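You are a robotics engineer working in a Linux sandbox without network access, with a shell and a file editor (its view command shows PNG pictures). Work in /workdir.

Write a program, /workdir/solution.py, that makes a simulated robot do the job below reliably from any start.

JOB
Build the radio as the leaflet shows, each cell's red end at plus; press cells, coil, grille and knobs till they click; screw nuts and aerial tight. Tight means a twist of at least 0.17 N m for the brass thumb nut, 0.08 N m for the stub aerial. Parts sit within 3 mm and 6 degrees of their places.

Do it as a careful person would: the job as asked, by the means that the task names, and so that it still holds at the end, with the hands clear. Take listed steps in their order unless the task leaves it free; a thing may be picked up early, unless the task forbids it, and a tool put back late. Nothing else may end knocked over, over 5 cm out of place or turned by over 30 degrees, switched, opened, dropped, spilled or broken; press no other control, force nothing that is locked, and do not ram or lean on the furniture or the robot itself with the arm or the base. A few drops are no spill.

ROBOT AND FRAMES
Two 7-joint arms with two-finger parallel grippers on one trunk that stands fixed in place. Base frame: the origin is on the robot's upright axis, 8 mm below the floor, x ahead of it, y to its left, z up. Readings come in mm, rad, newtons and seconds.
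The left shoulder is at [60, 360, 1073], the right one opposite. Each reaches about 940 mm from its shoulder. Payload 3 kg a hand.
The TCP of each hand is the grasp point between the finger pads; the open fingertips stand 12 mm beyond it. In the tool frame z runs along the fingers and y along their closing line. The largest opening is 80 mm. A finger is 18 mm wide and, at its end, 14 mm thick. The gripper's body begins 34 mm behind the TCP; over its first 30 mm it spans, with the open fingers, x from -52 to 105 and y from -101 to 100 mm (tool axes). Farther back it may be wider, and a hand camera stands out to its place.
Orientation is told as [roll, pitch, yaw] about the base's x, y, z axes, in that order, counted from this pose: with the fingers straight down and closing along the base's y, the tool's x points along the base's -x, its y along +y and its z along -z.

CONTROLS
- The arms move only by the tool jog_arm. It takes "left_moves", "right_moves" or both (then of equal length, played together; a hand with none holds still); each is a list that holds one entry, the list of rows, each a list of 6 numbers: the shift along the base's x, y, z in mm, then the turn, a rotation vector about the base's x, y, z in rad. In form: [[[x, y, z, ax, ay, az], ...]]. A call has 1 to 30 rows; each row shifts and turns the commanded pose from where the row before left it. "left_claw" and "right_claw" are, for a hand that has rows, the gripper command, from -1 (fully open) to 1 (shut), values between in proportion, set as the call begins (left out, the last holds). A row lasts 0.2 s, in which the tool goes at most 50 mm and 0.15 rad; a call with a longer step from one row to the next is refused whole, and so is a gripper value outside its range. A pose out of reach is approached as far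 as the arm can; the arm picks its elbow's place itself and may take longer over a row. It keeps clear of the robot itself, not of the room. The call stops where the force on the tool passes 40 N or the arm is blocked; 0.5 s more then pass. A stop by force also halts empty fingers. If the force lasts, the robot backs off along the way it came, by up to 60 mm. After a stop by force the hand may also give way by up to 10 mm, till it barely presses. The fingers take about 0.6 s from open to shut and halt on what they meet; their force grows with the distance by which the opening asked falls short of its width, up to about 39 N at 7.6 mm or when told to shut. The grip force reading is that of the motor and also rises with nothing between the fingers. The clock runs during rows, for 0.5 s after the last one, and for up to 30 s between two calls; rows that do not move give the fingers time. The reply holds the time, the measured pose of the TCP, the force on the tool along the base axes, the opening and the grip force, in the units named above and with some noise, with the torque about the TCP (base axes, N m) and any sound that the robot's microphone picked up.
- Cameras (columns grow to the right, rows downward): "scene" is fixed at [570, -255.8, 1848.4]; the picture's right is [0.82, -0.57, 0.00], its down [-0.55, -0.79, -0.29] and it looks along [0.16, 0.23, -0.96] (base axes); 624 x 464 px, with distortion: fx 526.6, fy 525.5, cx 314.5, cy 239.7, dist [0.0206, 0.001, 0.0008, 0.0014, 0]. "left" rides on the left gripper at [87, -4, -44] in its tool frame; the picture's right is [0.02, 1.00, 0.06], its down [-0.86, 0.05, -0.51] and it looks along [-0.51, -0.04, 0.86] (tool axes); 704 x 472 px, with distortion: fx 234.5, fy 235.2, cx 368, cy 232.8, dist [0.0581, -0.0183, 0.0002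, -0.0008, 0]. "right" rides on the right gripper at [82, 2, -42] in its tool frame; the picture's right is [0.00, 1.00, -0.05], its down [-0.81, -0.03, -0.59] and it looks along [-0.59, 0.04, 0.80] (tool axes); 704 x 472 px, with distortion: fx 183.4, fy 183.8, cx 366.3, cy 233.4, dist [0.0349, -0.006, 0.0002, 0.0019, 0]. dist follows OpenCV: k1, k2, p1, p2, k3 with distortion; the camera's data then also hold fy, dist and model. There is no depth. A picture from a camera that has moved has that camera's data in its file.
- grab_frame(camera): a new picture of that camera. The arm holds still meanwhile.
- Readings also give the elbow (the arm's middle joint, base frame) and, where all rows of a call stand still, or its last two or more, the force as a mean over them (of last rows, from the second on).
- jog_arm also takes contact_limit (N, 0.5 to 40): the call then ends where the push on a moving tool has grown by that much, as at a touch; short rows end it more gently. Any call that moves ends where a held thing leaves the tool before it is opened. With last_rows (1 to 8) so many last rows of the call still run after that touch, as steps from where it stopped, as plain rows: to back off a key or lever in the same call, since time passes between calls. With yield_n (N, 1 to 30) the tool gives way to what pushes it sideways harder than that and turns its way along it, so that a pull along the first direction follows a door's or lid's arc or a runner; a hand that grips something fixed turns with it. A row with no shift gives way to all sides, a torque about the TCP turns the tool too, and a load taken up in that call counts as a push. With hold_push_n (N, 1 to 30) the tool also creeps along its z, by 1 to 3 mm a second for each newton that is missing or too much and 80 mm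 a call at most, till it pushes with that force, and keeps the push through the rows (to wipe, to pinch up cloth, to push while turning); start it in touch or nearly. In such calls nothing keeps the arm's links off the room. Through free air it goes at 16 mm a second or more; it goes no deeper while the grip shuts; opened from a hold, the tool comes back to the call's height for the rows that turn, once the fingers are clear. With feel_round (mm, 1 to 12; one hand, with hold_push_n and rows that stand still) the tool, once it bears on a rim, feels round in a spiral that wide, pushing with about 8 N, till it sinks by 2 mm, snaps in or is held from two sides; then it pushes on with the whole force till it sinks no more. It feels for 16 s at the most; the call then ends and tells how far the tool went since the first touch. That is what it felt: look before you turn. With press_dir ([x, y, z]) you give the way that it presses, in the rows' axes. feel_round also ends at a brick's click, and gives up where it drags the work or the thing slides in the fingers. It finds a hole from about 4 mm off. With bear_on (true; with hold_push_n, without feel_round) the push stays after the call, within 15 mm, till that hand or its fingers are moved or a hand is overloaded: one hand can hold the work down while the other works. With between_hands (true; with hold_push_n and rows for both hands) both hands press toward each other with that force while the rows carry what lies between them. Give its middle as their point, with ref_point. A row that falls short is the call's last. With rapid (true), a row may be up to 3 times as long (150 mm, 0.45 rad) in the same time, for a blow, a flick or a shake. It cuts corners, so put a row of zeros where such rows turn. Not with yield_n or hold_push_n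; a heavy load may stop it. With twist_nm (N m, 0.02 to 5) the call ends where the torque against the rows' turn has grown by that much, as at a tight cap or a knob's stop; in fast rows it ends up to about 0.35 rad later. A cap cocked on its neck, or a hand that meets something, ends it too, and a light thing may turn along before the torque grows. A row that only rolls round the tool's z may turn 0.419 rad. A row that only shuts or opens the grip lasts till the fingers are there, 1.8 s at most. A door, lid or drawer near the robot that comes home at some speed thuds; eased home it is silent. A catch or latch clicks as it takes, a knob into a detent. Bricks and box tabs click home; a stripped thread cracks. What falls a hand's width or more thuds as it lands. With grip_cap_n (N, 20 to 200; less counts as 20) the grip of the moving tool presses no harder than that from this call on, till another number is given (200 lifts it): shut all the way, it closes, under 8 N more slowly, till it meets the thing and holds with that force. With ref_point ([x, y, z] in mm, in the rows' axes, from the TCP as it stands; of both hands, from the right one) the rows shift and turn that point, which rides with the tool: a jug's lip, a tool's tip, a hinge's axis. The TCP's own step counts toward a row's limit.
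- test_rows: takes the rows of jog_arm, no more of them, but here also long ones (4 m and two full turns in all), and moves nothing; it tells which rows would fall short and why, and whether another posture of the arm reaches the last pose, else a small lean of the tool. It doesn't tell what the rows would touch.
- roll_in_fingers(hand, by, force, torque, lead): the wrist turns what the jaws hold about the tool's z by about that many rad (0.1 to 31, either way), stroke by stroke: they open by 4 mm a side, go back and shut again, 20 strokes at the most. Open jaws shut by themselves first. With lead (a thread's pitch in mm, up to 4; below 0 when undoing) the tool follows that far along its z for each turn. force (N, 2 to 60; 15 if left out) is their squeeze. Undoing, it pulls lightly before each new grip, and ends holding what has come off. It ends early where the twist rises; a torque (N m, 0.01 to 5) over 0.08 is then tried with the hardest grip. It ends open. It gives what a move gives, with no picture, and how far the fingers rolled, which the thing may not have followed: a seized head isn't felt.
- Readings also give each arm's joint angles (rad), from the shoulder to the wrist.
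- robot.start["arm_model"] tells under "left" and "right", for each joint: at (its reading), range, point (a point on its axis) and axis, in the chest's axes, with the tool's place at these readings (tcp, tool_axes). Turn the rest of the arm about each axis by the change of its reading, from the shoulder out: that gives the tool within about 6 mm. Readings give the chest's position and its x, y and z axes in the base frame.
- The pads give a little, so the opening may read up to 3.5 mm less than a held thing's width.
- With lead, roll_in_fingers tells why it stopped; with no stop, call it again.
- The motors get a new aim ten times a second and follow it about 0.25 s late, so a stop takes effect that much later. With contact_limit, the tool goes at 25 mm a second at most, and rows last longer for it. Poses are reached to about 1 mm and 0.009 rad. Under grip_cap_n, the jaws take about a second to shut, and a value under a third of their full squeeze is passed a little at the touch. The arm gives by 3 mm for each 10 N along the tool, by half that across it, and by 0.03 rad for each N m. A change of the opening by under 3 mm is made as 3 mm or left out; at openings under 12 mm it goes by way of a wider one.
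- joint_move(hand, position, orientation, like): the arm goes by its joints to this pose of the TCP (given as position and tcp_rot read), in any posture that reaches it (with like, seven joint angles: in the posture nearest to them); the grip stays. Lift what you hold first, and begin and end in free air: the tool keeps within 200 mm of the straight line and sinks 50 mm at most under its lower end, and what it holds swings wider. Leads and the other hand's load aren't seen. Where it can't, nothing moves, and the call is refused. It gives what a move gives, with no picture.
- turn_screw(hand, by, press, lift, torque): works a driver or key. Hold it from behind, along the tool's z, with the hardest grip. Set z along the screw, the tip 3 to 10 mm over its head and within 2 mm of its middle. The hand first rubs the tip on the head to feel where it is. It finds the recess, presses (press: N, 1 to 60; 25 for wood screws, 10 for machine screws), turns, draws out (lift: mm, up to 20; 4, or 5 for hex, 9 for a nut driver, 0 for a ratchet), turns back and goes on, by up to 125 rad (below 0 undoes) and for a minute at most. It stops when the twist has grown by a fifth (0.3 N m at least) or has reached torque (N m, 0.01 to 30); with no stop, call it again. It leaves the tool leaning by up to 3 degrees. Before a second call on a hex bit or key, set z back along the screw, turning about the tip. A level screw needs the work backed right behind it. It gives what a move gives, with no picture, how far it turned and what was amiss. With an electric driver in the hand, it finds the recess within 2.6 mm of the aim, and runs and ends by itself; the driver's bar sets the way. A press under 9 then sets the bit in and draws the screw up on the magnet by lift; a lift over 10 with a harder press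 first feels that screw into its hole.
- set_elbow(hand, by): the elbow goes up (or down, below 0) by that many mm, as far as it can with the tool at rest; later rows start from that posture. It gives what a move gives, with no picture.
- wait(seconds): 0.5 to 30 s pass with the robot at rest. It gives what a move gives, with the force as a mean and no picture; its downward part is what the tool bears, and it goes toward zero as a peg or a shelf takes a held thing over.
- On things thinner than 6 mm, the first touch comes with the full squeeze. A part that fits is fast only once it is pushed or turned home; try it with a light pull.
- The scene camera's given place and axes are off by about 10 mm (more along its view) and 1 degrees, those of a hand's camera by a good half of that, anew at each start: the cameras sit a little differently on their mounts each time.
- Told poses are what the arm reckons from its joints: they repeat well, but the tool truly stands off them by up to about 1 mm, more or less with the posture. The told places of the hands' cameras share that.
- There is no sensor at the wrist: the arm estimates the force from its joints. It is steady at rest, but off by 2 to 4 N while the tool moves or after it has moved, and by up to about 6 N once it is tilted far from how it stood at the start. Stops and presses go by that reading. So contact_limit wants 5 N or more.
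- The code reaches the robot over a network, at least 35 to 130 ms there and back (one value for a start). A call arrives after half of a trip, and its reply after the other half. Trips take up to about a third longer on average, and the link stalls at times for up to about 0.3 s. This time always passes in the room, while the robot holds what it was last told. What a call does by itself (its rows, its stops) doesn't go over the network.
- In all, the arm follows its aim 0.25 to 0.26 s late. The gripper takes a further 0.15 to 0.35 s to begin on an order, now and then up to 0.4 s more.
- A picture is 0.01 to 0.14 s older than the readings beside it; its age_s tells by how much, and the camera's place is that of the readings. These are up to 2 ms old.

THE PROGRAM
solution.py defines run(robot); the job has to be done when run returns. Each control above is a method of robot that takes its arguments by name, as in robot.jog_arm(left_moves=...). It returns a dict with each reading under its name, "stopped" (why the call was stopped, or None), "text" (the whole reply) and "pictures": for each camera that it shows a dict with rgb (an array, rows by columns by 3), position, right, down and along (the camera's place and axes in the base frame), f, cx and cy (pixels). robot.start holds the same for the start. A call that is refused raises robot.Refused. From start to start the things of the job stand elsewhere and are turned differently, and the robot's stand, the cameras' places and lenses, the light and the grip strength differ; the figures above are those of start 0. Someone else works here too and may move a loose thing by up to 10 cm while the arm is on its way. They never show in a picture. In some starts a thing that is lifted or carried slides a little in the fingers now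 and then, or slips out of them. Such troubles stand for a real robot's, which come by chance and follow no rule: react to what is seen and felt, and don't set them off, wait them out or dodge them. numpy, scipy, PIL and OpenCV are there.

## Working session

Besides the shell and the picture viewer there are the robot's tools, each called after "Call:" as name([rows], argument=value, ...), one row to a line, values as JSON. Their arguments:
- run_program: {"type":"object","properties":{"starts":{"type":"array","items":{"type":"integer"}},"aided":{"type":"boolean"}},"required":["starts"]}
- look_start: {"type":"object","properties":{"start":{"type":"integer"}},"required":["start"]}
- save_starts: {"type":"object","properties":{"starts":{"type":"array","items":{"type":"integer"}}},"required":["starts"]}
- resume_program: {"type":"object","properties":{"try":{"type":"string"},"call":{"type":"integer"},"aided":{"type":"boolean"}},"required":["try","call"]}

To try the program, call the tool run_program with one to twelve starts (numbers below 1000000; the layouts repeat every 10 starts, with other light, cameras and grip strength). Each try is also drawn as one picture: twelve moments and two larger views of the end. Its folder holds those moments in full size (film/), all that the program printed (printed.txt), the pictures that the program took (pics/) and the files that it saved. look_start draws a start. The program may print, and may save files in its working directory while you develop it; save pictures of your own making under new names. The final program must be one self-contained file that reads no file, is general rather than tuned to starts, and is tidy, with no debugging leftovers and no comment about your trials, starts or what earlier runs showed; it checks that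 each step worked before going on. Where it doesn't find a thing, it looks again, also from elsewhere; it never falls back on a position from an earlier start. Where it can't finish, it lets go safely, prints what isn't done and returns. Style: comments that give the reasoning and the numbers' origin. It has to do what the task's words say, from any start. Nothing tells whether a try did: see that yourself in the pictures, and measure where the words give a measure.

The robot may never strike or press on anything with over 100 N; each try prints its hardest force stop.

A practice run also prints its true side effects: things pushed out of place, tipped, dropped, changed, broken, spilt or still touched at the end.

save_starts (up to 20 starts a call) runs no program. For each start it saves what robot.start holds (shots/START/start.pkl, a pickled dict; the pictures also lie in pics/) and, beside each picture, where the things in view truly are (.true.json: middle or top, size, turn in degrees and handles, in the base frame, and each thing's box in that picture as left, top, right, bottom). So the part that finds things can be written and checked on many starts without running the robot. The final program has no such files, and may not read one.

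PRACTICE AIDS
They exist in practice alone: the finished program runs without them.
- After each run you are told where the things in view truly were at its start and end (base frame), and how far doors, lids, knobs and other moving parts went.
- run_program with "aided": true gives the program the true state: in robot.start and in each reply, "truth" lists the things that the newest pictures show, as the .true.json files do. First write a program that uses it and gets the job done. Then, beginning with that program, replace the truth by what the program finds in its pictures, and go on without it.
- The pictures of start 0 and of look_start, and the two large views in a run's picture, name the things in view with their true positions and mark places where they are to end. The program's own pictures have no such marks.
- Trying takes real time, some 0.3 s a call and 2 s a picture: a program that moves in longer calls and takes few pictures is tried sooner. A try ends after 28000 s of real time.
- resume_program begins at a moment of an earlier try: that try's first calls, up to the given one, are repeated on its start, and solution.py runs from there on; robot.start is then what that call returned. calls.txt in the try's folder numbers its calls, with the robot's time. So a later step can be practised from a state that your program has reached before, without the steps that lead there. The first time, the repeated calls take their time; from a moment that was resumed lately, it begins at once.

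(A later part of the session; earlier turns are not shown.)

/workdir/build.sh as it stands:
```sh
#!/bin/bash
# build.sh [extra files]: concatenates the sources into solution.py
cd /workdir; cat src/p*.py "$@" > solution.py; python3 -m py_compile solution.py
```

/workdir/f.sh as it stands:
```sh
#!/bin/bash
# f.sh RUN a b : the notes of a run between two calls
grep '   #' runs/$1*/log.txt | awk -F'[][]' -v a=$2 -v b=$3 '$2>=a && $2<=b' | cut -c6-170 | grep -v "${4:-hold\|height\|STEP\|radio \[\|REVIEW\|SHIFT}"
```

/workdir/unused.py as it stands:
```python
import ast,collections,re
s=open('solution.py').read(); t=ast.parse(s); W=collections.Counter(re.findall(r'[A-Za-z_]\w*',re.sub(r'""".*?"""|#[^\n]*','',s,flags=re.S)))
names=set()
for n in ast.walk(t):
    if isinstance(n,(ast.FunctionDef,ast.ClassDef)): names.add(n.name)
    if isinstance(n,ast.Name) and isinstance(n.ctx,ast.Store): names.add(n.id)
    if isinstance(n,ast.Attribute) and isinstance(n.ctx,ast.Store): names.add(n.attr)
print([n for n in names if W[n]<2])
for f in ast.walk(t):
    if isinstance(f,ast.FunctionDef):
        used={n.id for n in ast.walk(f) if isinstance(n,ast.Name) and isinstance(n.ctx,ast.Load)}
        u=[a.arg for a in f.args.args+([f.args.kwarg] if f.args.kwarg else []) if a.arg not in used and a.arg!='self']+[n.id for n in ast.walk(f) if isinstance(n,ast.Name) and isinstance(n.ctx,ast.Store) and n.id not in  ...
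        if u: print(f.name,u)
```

```bash
cd /workdir; ./f.sh 053 349 600 | head -80
```

```text
[353] refit front [1.1, -0.2, 0.3] 0.88 at [670.3, 45.8, 752.7] tilt 0.0
[356] refit front [0.0, 0.1, 0.1] 0.8 at [670.3, 45.9, 752.8] tilt 0.0
[356] refit front [-0.0, -0.0, -0.0] 0.85 at [670.3, 45.8, 752.7] tilt 0.0
[359] seated front [0.0, 1.1, 0.3] 0.95
[359] take nut right [628.0, -224.0, 736.0] lean -0.0 -0.0 [0.0, 0.0, 15.0]
[362] refit nut [-0.4, 0.3, 0.3] 0.84
[365] refit nut [-0.3, -0.2, 0.4] 0.81
[365] refit nut [0.1, 0.0, -0.0] 0.84
[369] took 25 23.5
[371] !! Trying again: the right arm was stopped: stopped in row 4 (right hand): the held thing left the tool; the commanded pose is now the measured one.
[405] FIND nut [627.0, -207.0, 737.0] True 0.89 at [626.5, -207.0, 736.0] tilt 0.01
[405] take nut right [626.0, -207.0, 736.0] lean -0.0 -0.0 [0.0, 0.0, 15.0]
[409] refit nut [-0.0, 0.1, 0.2] 0.86
[412] refit nut [-0.4, -0.1, 0.4] 0.83
[412] refit nut [0.1, 0.0, -0.0] 0.86
[416] took 25 22.6
[418] !! Trying again: the right arm was stopped: stopped in row 1 (right hand): the held thing left the tool; the commanded pose is now the measured one.
[453] FIND nut [596.0, -183.0, 737.0] True 0.76 at [596.4, -183.0, 750.6] tilt 3.14
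[453] take nut right [596.0, -183.0, 751.0] lean -0.04 3.1 [0.0, -0.0, 1.0]
[458] refit nut [0.5, 0.1, 0.2] 0.66 at [596.9, -182.9, 750.9] tilt 3.13
[461] refit nut [-0.6, 0.2, 0.7] 0.67 at [596.2, -182.7, 751.6] tilt 3.14
[461] refit nut [0.3, -0.1, -0.2] 0.69 at [596.5, -182.8, 751.4] tilt 3.14
[465] took 25 23.8
[465] TURN OVER nut
[488] turned [583.0, 210.0, 737.0] ([-0.3, 2.1, 0.2], 0.83, 'at', [659.9, -12.5, 932.1], 'tilt', 1.36)
[488] shifted to [583.0, 210.0, 737.0]
[488] take nut left [583.0, 210.0, 737.0] lean -0.0 -0.0 [0.0, 0.0, 15.0]
[492] refit nut [1.4, 0.8, 0.1] 0.82
[495] refit nut [-0.1, 0.0, -0.3] 0.82
[495] refit nut [0.2, -0.3, -0.2] 0.83
[499] took 25 22.6
[511] INSERTED nut calls 12
[515] seated nut [-0.7, -0.5, 2.9] 0.83
[523] seated nut [-0.6, -0.6, -0.2] 0.87
[524] take nut right [811.0, -51.0, 736.0] lean -0.2 -0.2 [0.0, 0.0, 15.0]
[529] refit nut [-0.6, -0.6, 0.4] 0.87
[532] refit nut [0.3, -0.4, 0.5] 0.81
[532] refit nut [0.1, 0.1, 0.2] 0.83
[538] took 25 23.8
[547] shifted to [781.0, -107.0, 737.0]
[547] take nut right [781.0, -107.0, 737.0] lean -0.0 -0.0 [0.0, 0.0, 15.0]
[551] refit nut [-0.7, 0.8, 0.2] 0.87
[554] refit nut [-0.2, 0.5, 0.0] 0.8
[554] refit nut [0.1, -0.5, 0.3] 0.83
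[559] took 25 22.6
[572] INSERTED nut calls 13
[576] seated nut [-0.2, -1.1, 3.4] 0.86
[583] seated nut [-0.3, -0.9, 0.5] 0.84
[593] seated nut [-0.1, -1.2, 0.5] 0.84
[594] take grille left [818.0, 185.0, 736.0] lean -0.0 -0.0 [0.0, 0.0, 19.0]
[599] refit grille [-0.0, 0.4, 0.4] 0.74
```

```bash
cd /workdir; ./build.sh; wc -l solution.py; awk 'length>120' solution.py; python3 unused.py; grep -n "print(" solution.py; grep -n -i "start\b\|trial\|run 0\|debug\|pickle\|open(" solution.py | head -40
```

```text
2420 solution.py
[]
likely_poses ['score', 'score']
1095:def footprint(kind, pose):
2010:                min(gap(shell.kind, pose, footprint(thing.kind, thing.pose)).min() for pose in sweep) <
2011:                min(12, gap(shell.kind, shell.pose, footprint(thing.kind, thing.pose)).min() - 1)]
2019:            if cost(goal) == np.inf or self.bench.bare_round(footprint(shell.kind, goal)).min() < 10:
2394:                print(f"Trying again: {trouble}.")
2419:            print(f"Given up: {trouble}.")
2420:    print("Not fitted: " + ", ".join(step.kind for step in builder.todo) if builder.todo else "The radio is built.")
56:def turn_between(start, end):
58:    return Rotation.from_matrix(end[:3, :3] @ start[:3, :3].T).as_rotvec()
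168:        start = apply(self.back, eye) - UP * self.height / 2
175:        first, second = (-half - start) / way, (half - start) / way
179:            nearest = -(way[:, :2] @ start[:2]) / square
180:            room = nearest ** 2 - (start[:2] @ start[:2] - half[0] ** 2) / square
211:def rod(start, end, diameter, paint=None, edges=""):
213:    pose = frame((start, 0, 0), (0, np.pi / 2, 0))
214:    return Solid(pose, (diameter / 2,) * 2, end - start, True, paint, edges)
504:        self.start = self.pixels(in_camera)
505:        self.along = unit(self.view.pixels(apply(in_camera, self.points + 0.1 * self.ways)) - self.start)
512:        line = self.start[:, None] + offsets[:, None] * self.across[:, None]
530:        return np.sum((self.pixels(in_camera) - self.start) * self.across, 1)
543:        slopes.append(np.array([(outline.pixels(poses[index]) - outline.start) * 100 for poses in nudged]))
556:            x, y = (outline.start[i] + 0.5 + grid @ slope[:, i]).astype(int).T
943:def path_between(hand, start, end, step, swing=0.14, twist=0.0):
946:    The two ends of that joint's range give nearly the same pose; twist, its reading at the start, tells them apart.
948:    before, after = heading_of(start), heading_of(end)
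949:    turn = (SIDE[hand] * (twist_of(hand, end) - twist - wrap(twist_of(hand, start) - twist))
950:            + bearing(hand, end[:3, 3]) - bearing(hand, start[:3, 3]))
953:    lean = turn_between(flat(0, 0, 0, -before) @ start, flat(0, 0, 0, -after) @ end)
954:    shift = end[:3, 3] - start[:3, 3]
958:        pose = flat(0, 0, 0, before + share * turn) @ frame(turn=share * lean) @ flat(0, 0, 0, -before) @ start
959:        pose[:3, 3] = start[:3, 3] + share * shift
969:        self.state = robot.start
1508:        start = arms.aim[hand]
1509:        if length(goal[:2, 3] - start[:2, 3]) < 6 and length(turn_between(start, goal)) < 0.1:
1511:        path, heights = [start] + path_between(hand, start, goal, 12, 0.1, arms.twist(hand)), []
1856:def between(start, end, count):
1857:    """Level poses from start to end."""
1858:    turn = wrap(yaw_of(end) - yaw_of(start))
1859:    return [flat(*(start[:3, 3] + share * (end[:3, 3] - start[:3, 3])), yaw_of(start) + share * turn)
1889:        start, load = arms.aim[hand], arms.load(hand)
1890:        self.go(hand, raised(start, 25), step=4)
1895:            arms.move(hand, start, step=3, contact_limit=10)
1897:            self.misses.append(start)
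2071:            start, tool = back.pose, self.arms.aim[grip.hand]
2072:            self.go(grip.hand, goal @ inv(start) @ tool, step=10, swing=0.05)
2109:        start = arms.aim[hand]
2110:        self.go(hand, frame(goal[:3, 3] - front.place) @ start, step=8, hold_push_n=6, press_dir=[0, 0, -1])
```

```bash
cd /workdir; cp -r src src_ctx11; sed -n 1,470p solution.py
```

```text
"""Builds the radio kit in the order of its leaflet.

The two hand cameras are first calibrated on the back shell. Parts are found by their colours and
measured by fitting models of them to the edges in the pictures. Each part is measured again just
before it is taken and once more in the fingers, and is lowered into its place by touch. A step is
done when the part has clicked, has taken the twist or is seen at the height of its seat. After any
trouble the hands let go, the bench is looked over again, and what has fallen is stood up.
"""

import collections
import contextlib
import functools
import itertools
import re

import cv2
import numpy as np
from numpy.linalg import inv
from scipy.spatial.transform import Rotation

# ---------------------------------------------------------------- frames
# Lengths are in mm, angles in rad, forces in N. A pose is a 4 x 4 matrix.

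UP = np.array([0.0, 0.0, 1.0])


def frame(xyz=(0, 0, 0), turn=(0, 0, 0)):
    """The pose at xyz, turned by a rotation vector."""
    pose = np.eye(4)
    pose[:3, :3] = cv2.Rodrigues(np.array(turn, float))[0]
    pose[:3, 3] = xyz
    return pose


def flat(x, y, z, yaw=0.0):
    """A level pose."""
    return frame((x, y, z), (0, 0, yaw))


def apply(pose, points):
    return np.asarray(points, float) @ pose[:3, :3].T + pose[:3, 3]


def raised(pose, height):
    return frame((0, 0, height)) @ pose


def yaw_of(pose):
    return float(np.arctan2(pose[1, 0], pose[0, 0]))


def tilt_of(pose):
    return float(np.arccos(np.clip(pose[2, 2], -1, 1)))


def turn_between(start, end):
    """The rotation vector, in base axes, that takes one pose's axes to the other's."""
    return Rotation.from_matrix(end[:3, :3] @ start[:3, :3].T).as_rotvec()


def wrap(angle, period=2 * np.pi):
    return (angle + period / 2) % period - period / 2


def length(vectors):
    return np.linalg.norm(vectors, axis=-1)


def unit(vectors):
    return vectors / (length(vectors)[..., None] + 1e-12)


def spaced(low, high, step):
    """Middles of equal pieces, each about a step long."""
    count = max(1, int(round((high - low) / step)))
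    return low + (np.arange(count) + 0.5) * (high - low) / count


# ---------------------------------------------------------------- solids


class Solid:
    """A box, or a round body about its z, with its foot on z = 0 of its own frame.

    size is the half width along x and y; a round body's size is its radius at foot and top.
    paint names the colour of side and top. edges tells which edges show well in pictures:
    t the top ones, s the upright ones or a round body's outline, f those at the foot, and
    n only the near half of the top (a hole, whose far wall blurs its rim).
    """

    def __init__(self, pose, size, height, is_round, paint, edges):
        self.pose, self.back = pose, inv(pose)
        self.size, self.height = np.array(size, float), float(height)
        self.is_round, self.edges = is_round, edges
        self.paint = paint if isinstance(paint, tuple) else (paint, paint)
        self.middle = apply(pose, (0, 0, height / 2))
        self.radius = np.hypot(max(size) if is_round else np.hypot(*size), height / 2)

    def rim(self, level, step):
        """Points round the foot (level 0) or top (level 1), with their outward directions."""
        if self.is_round:
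            radius = self.size[0] + level * (self.size[1] - self.size[0])
            angles = spaced(0, 2 * np.pi, min(0.6, step / radius))
            outward = np.c_[np.cos(angles), np.sin(angles), 0 * angles]
            return outward * radius + UP * level * self.height, outward
        points, outward = [], []
        for axis, sign in itertools.product((0, 1), (-1, 1)):
            # Blur rounds off the corners, so the last 0.8 mm of an edge is left out.
            reach = max(self.size[1 - axis] - 0.8, 0.01)
            along = spaced(-reach, reach, step)
            normal = np.eye(3)[axis] * sign
            points.append(normal * self.size[axis] + np.outer(along, np.eye(3)[1 - axis]))
            outward.append(np.tile(normal, (len(along), 1)))
        return np.vstack(points) + UP * level * self.height, np.vstack(outward)

    def corners(self, step):
        """A box's corners, or points round a round body's rims."""
        ends = [self.rim(level, step)[0] for level in (0, 1)] if self.is_round else self.upright_edges(None)
        return apply(self.pose, np.vstack(ends))

    def edge_points(self, eye, step):
        """Points on the edges as seen from eye, and the edges' directions there."""
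        eye = apply(self.back, eye)
        points, ways = [np.zeros((0, 3))], [np.zeros((0, 3))]
        for code, level in (("t", 1), ("f", 0), ("n", 1)):
            if code in self.edges:
                rim, outward = self.rim(level, step)
                keep = np.sum((eye - rim) * outward, 1) > (-5 if code == "n" else -np.inf)
                points.append(rim[keep])
                ways.append(np.cross(UP, outward[keep]))
        if "s" in self.edges:
            levels = spaced(0.08, 0.92, step / self.height)[:, None]
            for foot, top in self.upright_edges(eye):
                points.append(foot + levels * (top - foot))
                ways.append(np.tile(unit(top - foot), (len(levels), 1)))
        return apply(self.pose, np.vstack(points)), np.vstack(ways) @ self.pose[:3, :3].T

    def upright_edges(self, eye):
        lift = UP * self.height
        if not self.is_round:
            feet = [np.r_[self.size * signs, 0] for signs in itertools.product((-1, 1), repeat=2)]
            return [(foot, foot + lift) for foot in feet]
        # The outline of a cone runs where the view grazes it.
        widening = (self.size[1] - self.size[0]) / self.height
        graze = (self.size[0] + widening * eye[2]) / (np.hypot(eye[0], eye[1]) + 1e-9)
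        if abs(graze) >= 1:
            return []
        angles = np.arctan2(eye[1], eye[0]) + np.arccos(graze) * np.array([-1, 1])
        outward = np.c_[np.cos(angles), np.sin(angles), 0 * angles]
        return [(way * self.size[0], way * self.size[1] + lift) for way in outward]

    def face_points(self, step):
        """Points spread over the faces, their outward directions, and whether they lie on the top."""
        wide = (max(self.size),) * 2 if self.is_round else self.size
        grid = np.array([(x, y, 0) for x in spaced(-wide[0], wide[0], step)
                         for y in spaced(-wide[1], wide[1], step)])
        foot, top = (grid[length(grid) < radius] if self.is_round else grid for radius in self.size)
        faces = [(top + UP * self.height, 0 * top + UP)]
        if self.height > 0.5:
            faces += [(foot, 0 * foot - UP)]
        if self.height > 2:
            faces += [self.rim(level, step) for level in spaced(0, 1, step / self.height)]
        points, outward = (np.vstack(column) for column in zip(*faces))
        return apply(self.pose, points), outward @ self.pose[:3, :3].T, np.arange(len(points)) < len(top)

    def blocks(self, eye, points, margin=-0.2):
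        """Whether the solid, grown by margin, stands between eye and each point."""
        start = apply(self.back, eye) - UP * self.height / 2
        way = (points - eye) @ self.pose[:3, :3] + 1e-9
        half = np.r_[self.size, self.height / 2] + margin
        if self.is_round:
            half[:2] = self.size.min() + margin
        if half.min() <= 0:
            return np.zeros(len(points), bool)
        first, second = (-half - start) / way, (half - start) / way
        enter, leave = np.minimum(first, second), np.maximum(first, second)
        if self.is_round:
            square = np.sum(way[:, :2] ** 2, 1)
            nearest = -(way[:, :2] @ start[:2]) / square
            room = nearest ** 2 - (start[:2] @ start[:2] - half[0] ** 2) / square
            chord = np.where(room > 0, np.sqrt(np.abs(room)), -1.0)
            enter[:, :2], leave[:, :2] = (nearest - chord)[:, None], (nearest + chord)[:, None]
        return np.maximum(enter.max(1), 0) < np.minimum(leave.min(1), 1)

    def distance(self, points):
        """How far each point lies outside the solid (below 0: inside)."""
        local = apply(self.back, points)
        upward = np.abs(local[:, 2] - self.height / 2) - self.height / 2
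        if self.is_round:
            beyond = np.c_[length(local[:, :2]) - self.size.max(), upward]
        else:
            beyond = np.c_[np.abs(local[:, :2]) - self.size, upward]
        return length(np.maximum(beyond, 0)) + np.minimum(beyond.max(1), 0)


def box(x, y, wide, deep, foot, top, paint=None, edges=""):
    return Solid(frame((x, y, foot)), (wide / 2, deep / 2), top - foot, False, paint, edges)


def disc(x, y, diameter, foot, top, paint=None, edges=""):
    """An upright round body; with two diameters (foot, top) it is a cone."""
    radii = np.ones(2) * diameter / 2
    return Solid(frame((x, y, foot)), radii, top - foot, True, paint, edges)


def socket(diameter):
    """The mouth of a hole in a part's underside."""
    return Solid(frame(turn=(np.pi, 0, 0)), (diameter / 2,) * 2, 0.1, True, None, "n")


def rod(start, end, diameter, paint=None, edges=""):
    """A round body that lies along the x axis."""
    pose = frame((start, 0, 0), (0, np.pi / 2, 0))
    return Solid(pose, (diameter / 2,) * 2, end - start, True, paint, edges)


def hidden(solids, eye, points, margin=-0.2):
    """Whether any of the solids hides each point from eye."""
    covered = np.zeros(len(points), bool)
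    sight = unit(points - eye)
    for solid in solids:
        toward = solid.middle - eye
        passing = toward @ toward - (sight @ toward) ** 2
        near = np.flatnonzero(~covered & (passing < (solid.radius + abs(margin) * 2) ** 2))
        if len(near):
            covered[near] = solid.blocks(eye, points[near], margin)
    return covered


# ---------------------------------------------------------------- the parts
# Shapes were measured from close pictures, to about 0.2 mm. Each part's frame has its origin
# in the middle of its underside (cell and coil: on the axis). The shells' x runs along the
# long side from the speaker to the choke, their y toward the coil.

POSTS = ((-102, -52), (102, 52))
SHAFTS = {"blue board": (12, -36), "green board": (78, -36)}
PEG_SPAN = {"blue board": 17, "green board": 22}
CELL_ROWS = (43, 8)
CELL_X, COIL_AT, SPEAKER_AT, CHOKE_AT, AERIAL_AT = 20, (-62, 50), (-62, 0), (90, 12), (-100, 50)
FLOOR, RIM, FACE = 4.0, 15.0, 28.4  # back shell's floor and rim; front shell's face over its edge
DIAL = box(20, 20, 94, 24, FACE, 43.4)


def back_shell():
    solids = [box(0, 0, 240, 140, 0, FLOOR, "brown")]
    solids += [box(0, y, 240, 3.6, FLOOR, RIM, "brown", "t") for y in (-68.2, 68.2)]
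    solids += [box(x, 0, 3.6, 133, FLOOR, RIM, "brown", "t") for x in (-118.2, 118.2)]
    for post in POSTS:
        solids += [disc(*post, 12, FLOOR, 41, "brown", "s"), disc(*post, 5.8, 41, 57, None, "s")]
    for name, (x, y) in SHAFTS.items():
        solids += [box(x, y, 51.8, 35.8, FLOOR, 7, (None, name.split()[0]), "t")]
        solids += [disc(x + side * PEG_SPAN[name], y + 12, 4, 7, 15, None, "s") for side in (-1, 1)]
    corners = list(itertools.product((-1, 1), repeat=2))
    for y in CELL_ROWS:
        solids += [box(CELL_X, y, 29, 13, FLOOR, FLOOR + 0.3, None, "t")]  # the minus and plus label
        solids += [box(CELL_X + side * 34.4, y, 2.2, 10, FLOOR, 23.7, None, "t") for side in (-1, 1)]
        solids += [box(CELL_X + a * 19.5, y + b * 10.9, 6, 3, FLOOR, 20, None, "t") for a, b in corners]
        solids += [box(CELL_X + side * 19.5, y, 6, 19, FLOOR, 11.7) for side in (-1, 1)]
    x, y = COIL_AT
    solids += [box(x + side * 27.9, y, 2.2, 10, FLOOR, 22.2, None, "t") for side in (-1, 1)]
    solids += [box(x + a * 15.6, y + b * 9.9, 6, 3, FLOOR, 19, None, "t") for a, b in corners]
    solids += [disc(*SPEAKER_AT, 35.5, FLOOR, 16.3, None, "s"), disc(*SPEAKER_AT, 29.7, 16.3, 16.4, None, "t")]
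    solids += [box(*CHOKE_AT, 35.3, 31.2, FLOOR, 10.7, None, "t"), box(*CHOKE_AT, 30.2, 26.1, 10.7, 10.8, None, "t")]
    return solids


def front_shell():
    solids = [box(0, 0, 240, 140, 0, FACE, (None, "cream"), "tsf"),
              DIAL, box(20, 20, 90, 20, 43.4, 43.5, None, "t")]  # the dial's scale
    holes = [(*SPEAKER_AT, 46.7)] + [(*at, 7.3) for at in POSTS] + [(*at, 9.3) for at in SHAFTS.values()]
    solids += [disc(x, y, width, FACE, FACE + 0.1, None, "n") for x, y, width in holes]
    return solids + [disc(*AERIAL_AT, 18.2, FACE, 29.4, None, "t"), disc(*AERIAL_AT, 5, 29.4, 38, None, "s")]


def board(name):
    return [box(0, 0, 56, 40, 0, 1.6, name.split()[0], "t"), box(0, 0, 17.8, 17.8, 1.6, 21.2, None, "ts"),
            disc(0, 0, 8.5, 21.2, 24), disc(0, 0, 6, 24, 50, None, "s"),
            disc(20, -11, 8, 1.6, 9, None, "ts"), box(-19.5, -12.3, 10.5, 7, 1.6, 4.3, None, "t")] + [
                disc(side * PEG_SPAN[name], 12, 5.1, 1.6, 1.7, None, "n") for side in (-1, 1)]


MODELS = {
    "back": back_shell(),
    "front": front_shell(),
    "coil": [rod(-19, 19, 15.5, "copper", "s"), rod(-26, -19, 10, None, "sf"), rod(19, 26, 10, None, "st")],
    "cell": [rod(-31.9, 21.5, 17.9, "purple", "sf"), rod(21.5, 31.2, 17.7, "red", "stf")],
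    "choke": [box(0, 0, 27.5, 23.5, 0, 22.8, ("grey", None), "tsf"),
              box(0, 0, 17, 23, 22.8, 25.8, (None, "orange"), "t")],
    "speaker": [disc(0, 0, 27, 0, 10.5, "black", "tsf"), disc(0, 0, (26, 56), 10.5, 19.4),
                disc(0, 0, 56, 19.4, 28.7, None, "tsf"), disc(0, 0, 50.4, 28.7, 28.8, "black", "t")],
    "blue board": board("blue board"),
    "green board": board("green board"),
    "nut": [socket(7.7), disc(0, 0, 14, 0, 4, "brass", "tf"), disc(0, 0, 24.6, 4, 14.6, "brass", "tsf"),
            disc(0, 0, 6.3, 14.6, 14.7, None, "t")],
    "grille": [disc(0, 0, 45, 0, 5.6, "black", "f"), disc(0, 0, 55.4, 5.6, 14.4, "black", "tsf")],
    "red knob": [socket(8.6), disc(0, 0, (24.5, 20.4), 0, 17.6, "red", "tsf")],
    "white knob": [socket(8.6), disc(0, 0, (32.4, 28.2), 0, 17.6, ("whitish", "pale"), "tsf")],
    "aerial": [disc(0, 0, 22.8, 0, 15.3, None, "tsf"), disc(0, 0, (22, 13), 15.3, 18.5),
               disc(0, 0, 11.3, 18.5, 63, "black", "sf"), disc(0, 0, 12.6, 63, 69, "black", "ts")],
}
REST = {"coil": 7.5, "cell": 8.5}  # the two rods, and the height of their axes over the bench
FLIPPED = ("front", "blue board", "green board")  # these look much alike when turned half round
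SQUAT = ("choke", "speaker", "nut", "grille", "red knob", "white knob")
# One simple body round each part, for planning.
OUTLINES = {
    "back": box(0, 0, 240, 140, 0, 57), "front": box(0, 0, 240, 140, 0, 44),
    "coil": box(0, 0, 52, 15.5, -7.5, 7.5), "cell": box(0, 0, 65, 18, -8.5, 8.5), "choke": box(0, 0, 28, 24, 0, 26),
    "blue board": box(0, 0, 56, 40, 0, 50), "green board": box(0, 0, 56, 40, 0, 50),
    "speaker": disc(0, 0, 56, 0, 29), "grille": disc(0, 0, 56, 0, 16), "nut": disc(0, 0, 25, 0, 15),
    "red knob": disc(0, 0, 24.5, 0, 18), "white knob": disc(0, 0, 32.4, 0, 18), "aerial": disc(0, 0, 23, 0, 70),
}


@functools.cache
def skin_of(kind):
    """Points all over a part."""
    return np.vstack([points for solid in MODELS[kind]
                      for points in (solid.face_points(3 if solid.radius < 60 else 5)[0], solid.corners(3))])


def heights_of(kind, pose):
    """How high the points of a part's skin lie."""
    return skin_of(kind) @ pose[2, :3] + pose[2, 3]


@functools.cache
def gripper(opening):
    """The hand in the tool frame: its body, then the fingers, which slant outward over the pads."""
    solids = [box(0, 0, 40, 202, -50, -34), box(0, 0, 60, 202, -105, -50), box(-37, 0, 33, 32, -84, -44)]
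    for side in (-1, 1):
        solids += [box(0, side * (opening / 2 + (inner + outer) / 2), 18, outer - inner, *span)
                   for inner, outer, span in ((0, 14.5, (-6, 12)), (3, 20, (-14, -6)), (7, 26.5, (-34, -14)))]
    return solids


def whole_hand(opening):
    """The same with camera and wrist, which the camera itself never sees."""
    return [box(96, 0, 40, 40, -85, -45), disc(0, 0, 100, -260, -105)] + gripper(round(opening))


# ---------------------------------------------------------------- pictures


def edge_floor(brightness):
    """The change per pixel that an edge must pass: the grain plus the streaks of the bench."""
    return 2 + 0.03 * brightness


# Colours as logarithms against the bench's own, which cancels light and colour cast: the mean
# and the spread of (brightness, red less green, blue less green), measured on the parts.
PAINTS = {
    "bench": ((-0.05, 0.0, 0.0), (0.3, 0.07, 0.045)),
    "scuff": ((0.17, 0.17, -0.03), (0.15, 0.06, 0.06)),
    "black": ((-1.0, 0.15, 0.1), (0.5, 0.07, 0.07)),
    "steel": ((0.1, 0.17, 0.12), (0.22, 0.06, 0.06)),
    "pale": ((0.7, 0.22, 0.03), (0.18, 0.06, 0.1)),
    "brown": ((-0.7, 0.36, 0.04), (0.45, 0.07, 0.06)),
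    "blue": ((-0.25, -0.15, 0.63), (0.3, 0.2, 0.17)),
    "green": ((-0.35, -0.42, -0.22), (0.3, 0.18, 0.08)),
    "brass": ((-0.1, 0.33, -0.4), (0.45, 0.09, 0.13)),
    "copper": ((-0.45, 0.65, -0.28), (0.4, 0.16, 0.15)),
    "red": ((-0.2, 1.1, 0.03), (0.4, 0.25, 0.18)),
    "purple": ((0.08, 0.4, 0.62), (0.4, 0.13, 0.18)),
}
# Colours that pass for one paint in the light and for another in the shade.
SHADES = {"cream": ("pale", "scuff"), "whitish": ("pale", "steel", "scuff"), "grey": ("steel", "black", "brown"),
          "orange": ("red", "copper"), "drab": ("pale", "steel", "black", "brown")}
UNSEEN = 255


def shows(labels, paint):
    return np.isin(labels, [list(PAINTS).index(shade) for shade in SHADES.get(paint, (paint,))])


class Lens:
    """What has been learnt about one hand's camera."""

    def __init__(self):
        self.mount = np.eye(4)  # the true camera in the told camera's axes
        self.bias = np.zeros(3)  # how far this arm's readings lie from the mean of both arms'
        self.bench_colour = None


class View:
    """A picture of a hand's camera, with the places of camera and tool."""

    def __init__(self, picture, lens, tool, opening):
        self.lens, self.tool = lens, tool
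        told = frame(picture["position"] - lens.bias)
        axes = np.array([picture["right"], picture["down"], picture["along"]], float)
        told[:3, :3] = Rotation.from_matrix(axes.T).as_matrix()
        self.on_tool = inv(tool) @ told
        self.focal = np.array([picture["f"], picture.get("fy", picture["f"])])
        self.centre = np.array([picture["cx"], picture["cy"]])
        self.dist = np.array(picture.get("dist", np.zeros(5)), float)
        self.image = cv2.GaussianBlur(picture["rgb"].astype(np.float32), (0, 0), 0.6)
        self.shape = np.array(self.image.shape[1::-1])
        self.hand_solids = gripper(round(opening))
        self.others = []  # (key, solids, pose) of the things known to stand in the picture

    @property
    def camera(self):
        return self.tool @ self.on_tool @ self.lens.mount

    def pixels(self, points):
        """Where points, given in the camera's axes, show."""
        depth = np.maximum(points[..., 2], 1.0)
        x, y = np.clip(points[..., 0] / depth, -2.6, 2.6), np.clip(points[..., 1] / depth, -1.9, 1.9)
        k1, k2, p1, p2, k3 = self.dist
        r = x * x + y * y
        stretch = 1 + r * (k1 + r * (k2 + r * k3))
        bent = np.stack([x * stretch + 2 * p1 * x * y + p2 * (r + 2 * x * x),
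                         y * stretch + 2 * p2 * x * y + p1 * (r + 2 * y * y)], -1)
        return bent * self.focal + self.centre

    def project(self, points):
        return self.pixels(apply(inv(self.camera), points))

    def in_picture(self, points):
        local = apply(inv(self.camera), points)
        pixels = self.pixels(local)
        # The lens formula folds back beyond about 60 degrees off the axis (tangent 1.7).
        return pixels, (length(local[:, :2]) < 1.7 * local[:, 2]) & np.all((pixels > 6) & (pixels < self.shape - 7), 1)

    def sees(self, points, but=None):
        """Whether points are in the picture and hidden neither by the hand nor by other things."""
        seen = self.in_picture(points)[1]
        # Margins: the hand's outline is rough; an edge close to another thing's is unsafe.
        for solids, pose, margin in [(self.hand_solids, self.tool, 1.5)] + [
                (solids, pose, 0.5) for key, solids, pose in self.others if key is not but]:
            back = inv(pose)
            seen[seen] = ~hidden(solids, apply(back, self.camera[:3, 3]), apply(back, points[seen]), margin)
        return seen

    def measures(self):
        """Brightness, red less green and blue less green of each pixel, as in PAINTS."""
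        red, green, blue = np.log((self.image + 8) / (self.lens.bench_colour + 8)).transpose(2, 0, 1)
        return (red + green + blue) / 3, red - green, blue - green

    def labels(self):
        """The likeliest paint of each pixel."""
        measures = self.measures()
        costs = [sum(((measure - m) / s) ** 2 / 2 + float(np.log(s)) for measure, m, s in zip(measures, *paint))
                 for paint in PAINTS.values()]
        return np.argmin(costs, 0).astype(np.uint8)

    def paints_at(self, points):
        """The label that shows at each point; UNSEEN behind the fingers or outside the picture."""
        pixels, seen = self.in_picture(points)
        back = inv(self.tool)
        seen[seen] = ~hidden(self.hand_solids, apply(back, self.camera[:3, 3]), apply(back, points[seen]), 1.5)
        columns, rows = np.round(pixels[seen]).astype(int).T
        labels = np.full(len(points), UNSEEN, np.uint8)
        labels[seen] = self.labels[rows, columns]
        return labels

    def edge_maps(self):
        """For 8 directions, how clearly an edge runs across it within a pixel of each place."""
        smooth = cv2.GaussianBlur(self.image, (0, 0), 0.6)
        dx, dy = (cv2.Sobel(smooth, cv2.CV_32F, *order) / 8 for order in ((1, 0), (0, 1)))
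        xx, xy, yy = (np.einsum("ijk,ijk->ij", a, b) for a, b in ((dx, dx), (dx, dy), (dy, dy)))
        total = xx + yy + edge_floor(length(cv2.blur(smooth, (7, 7)))) ** 2
        maps = []
        for angle in np.arange(8) * np.pi / 8:
            c, s = float(np.cos(angle)), float(np.sin(angle))
            clear = ((c * c * xx + 2 * c * s * xy + s * s * yy) / total) ** 2
            maps.append(cv2.GaussianBlur((255 * clear).astype(np.uint8), (0, 0), 0.8))
        return np.array(maps)
```

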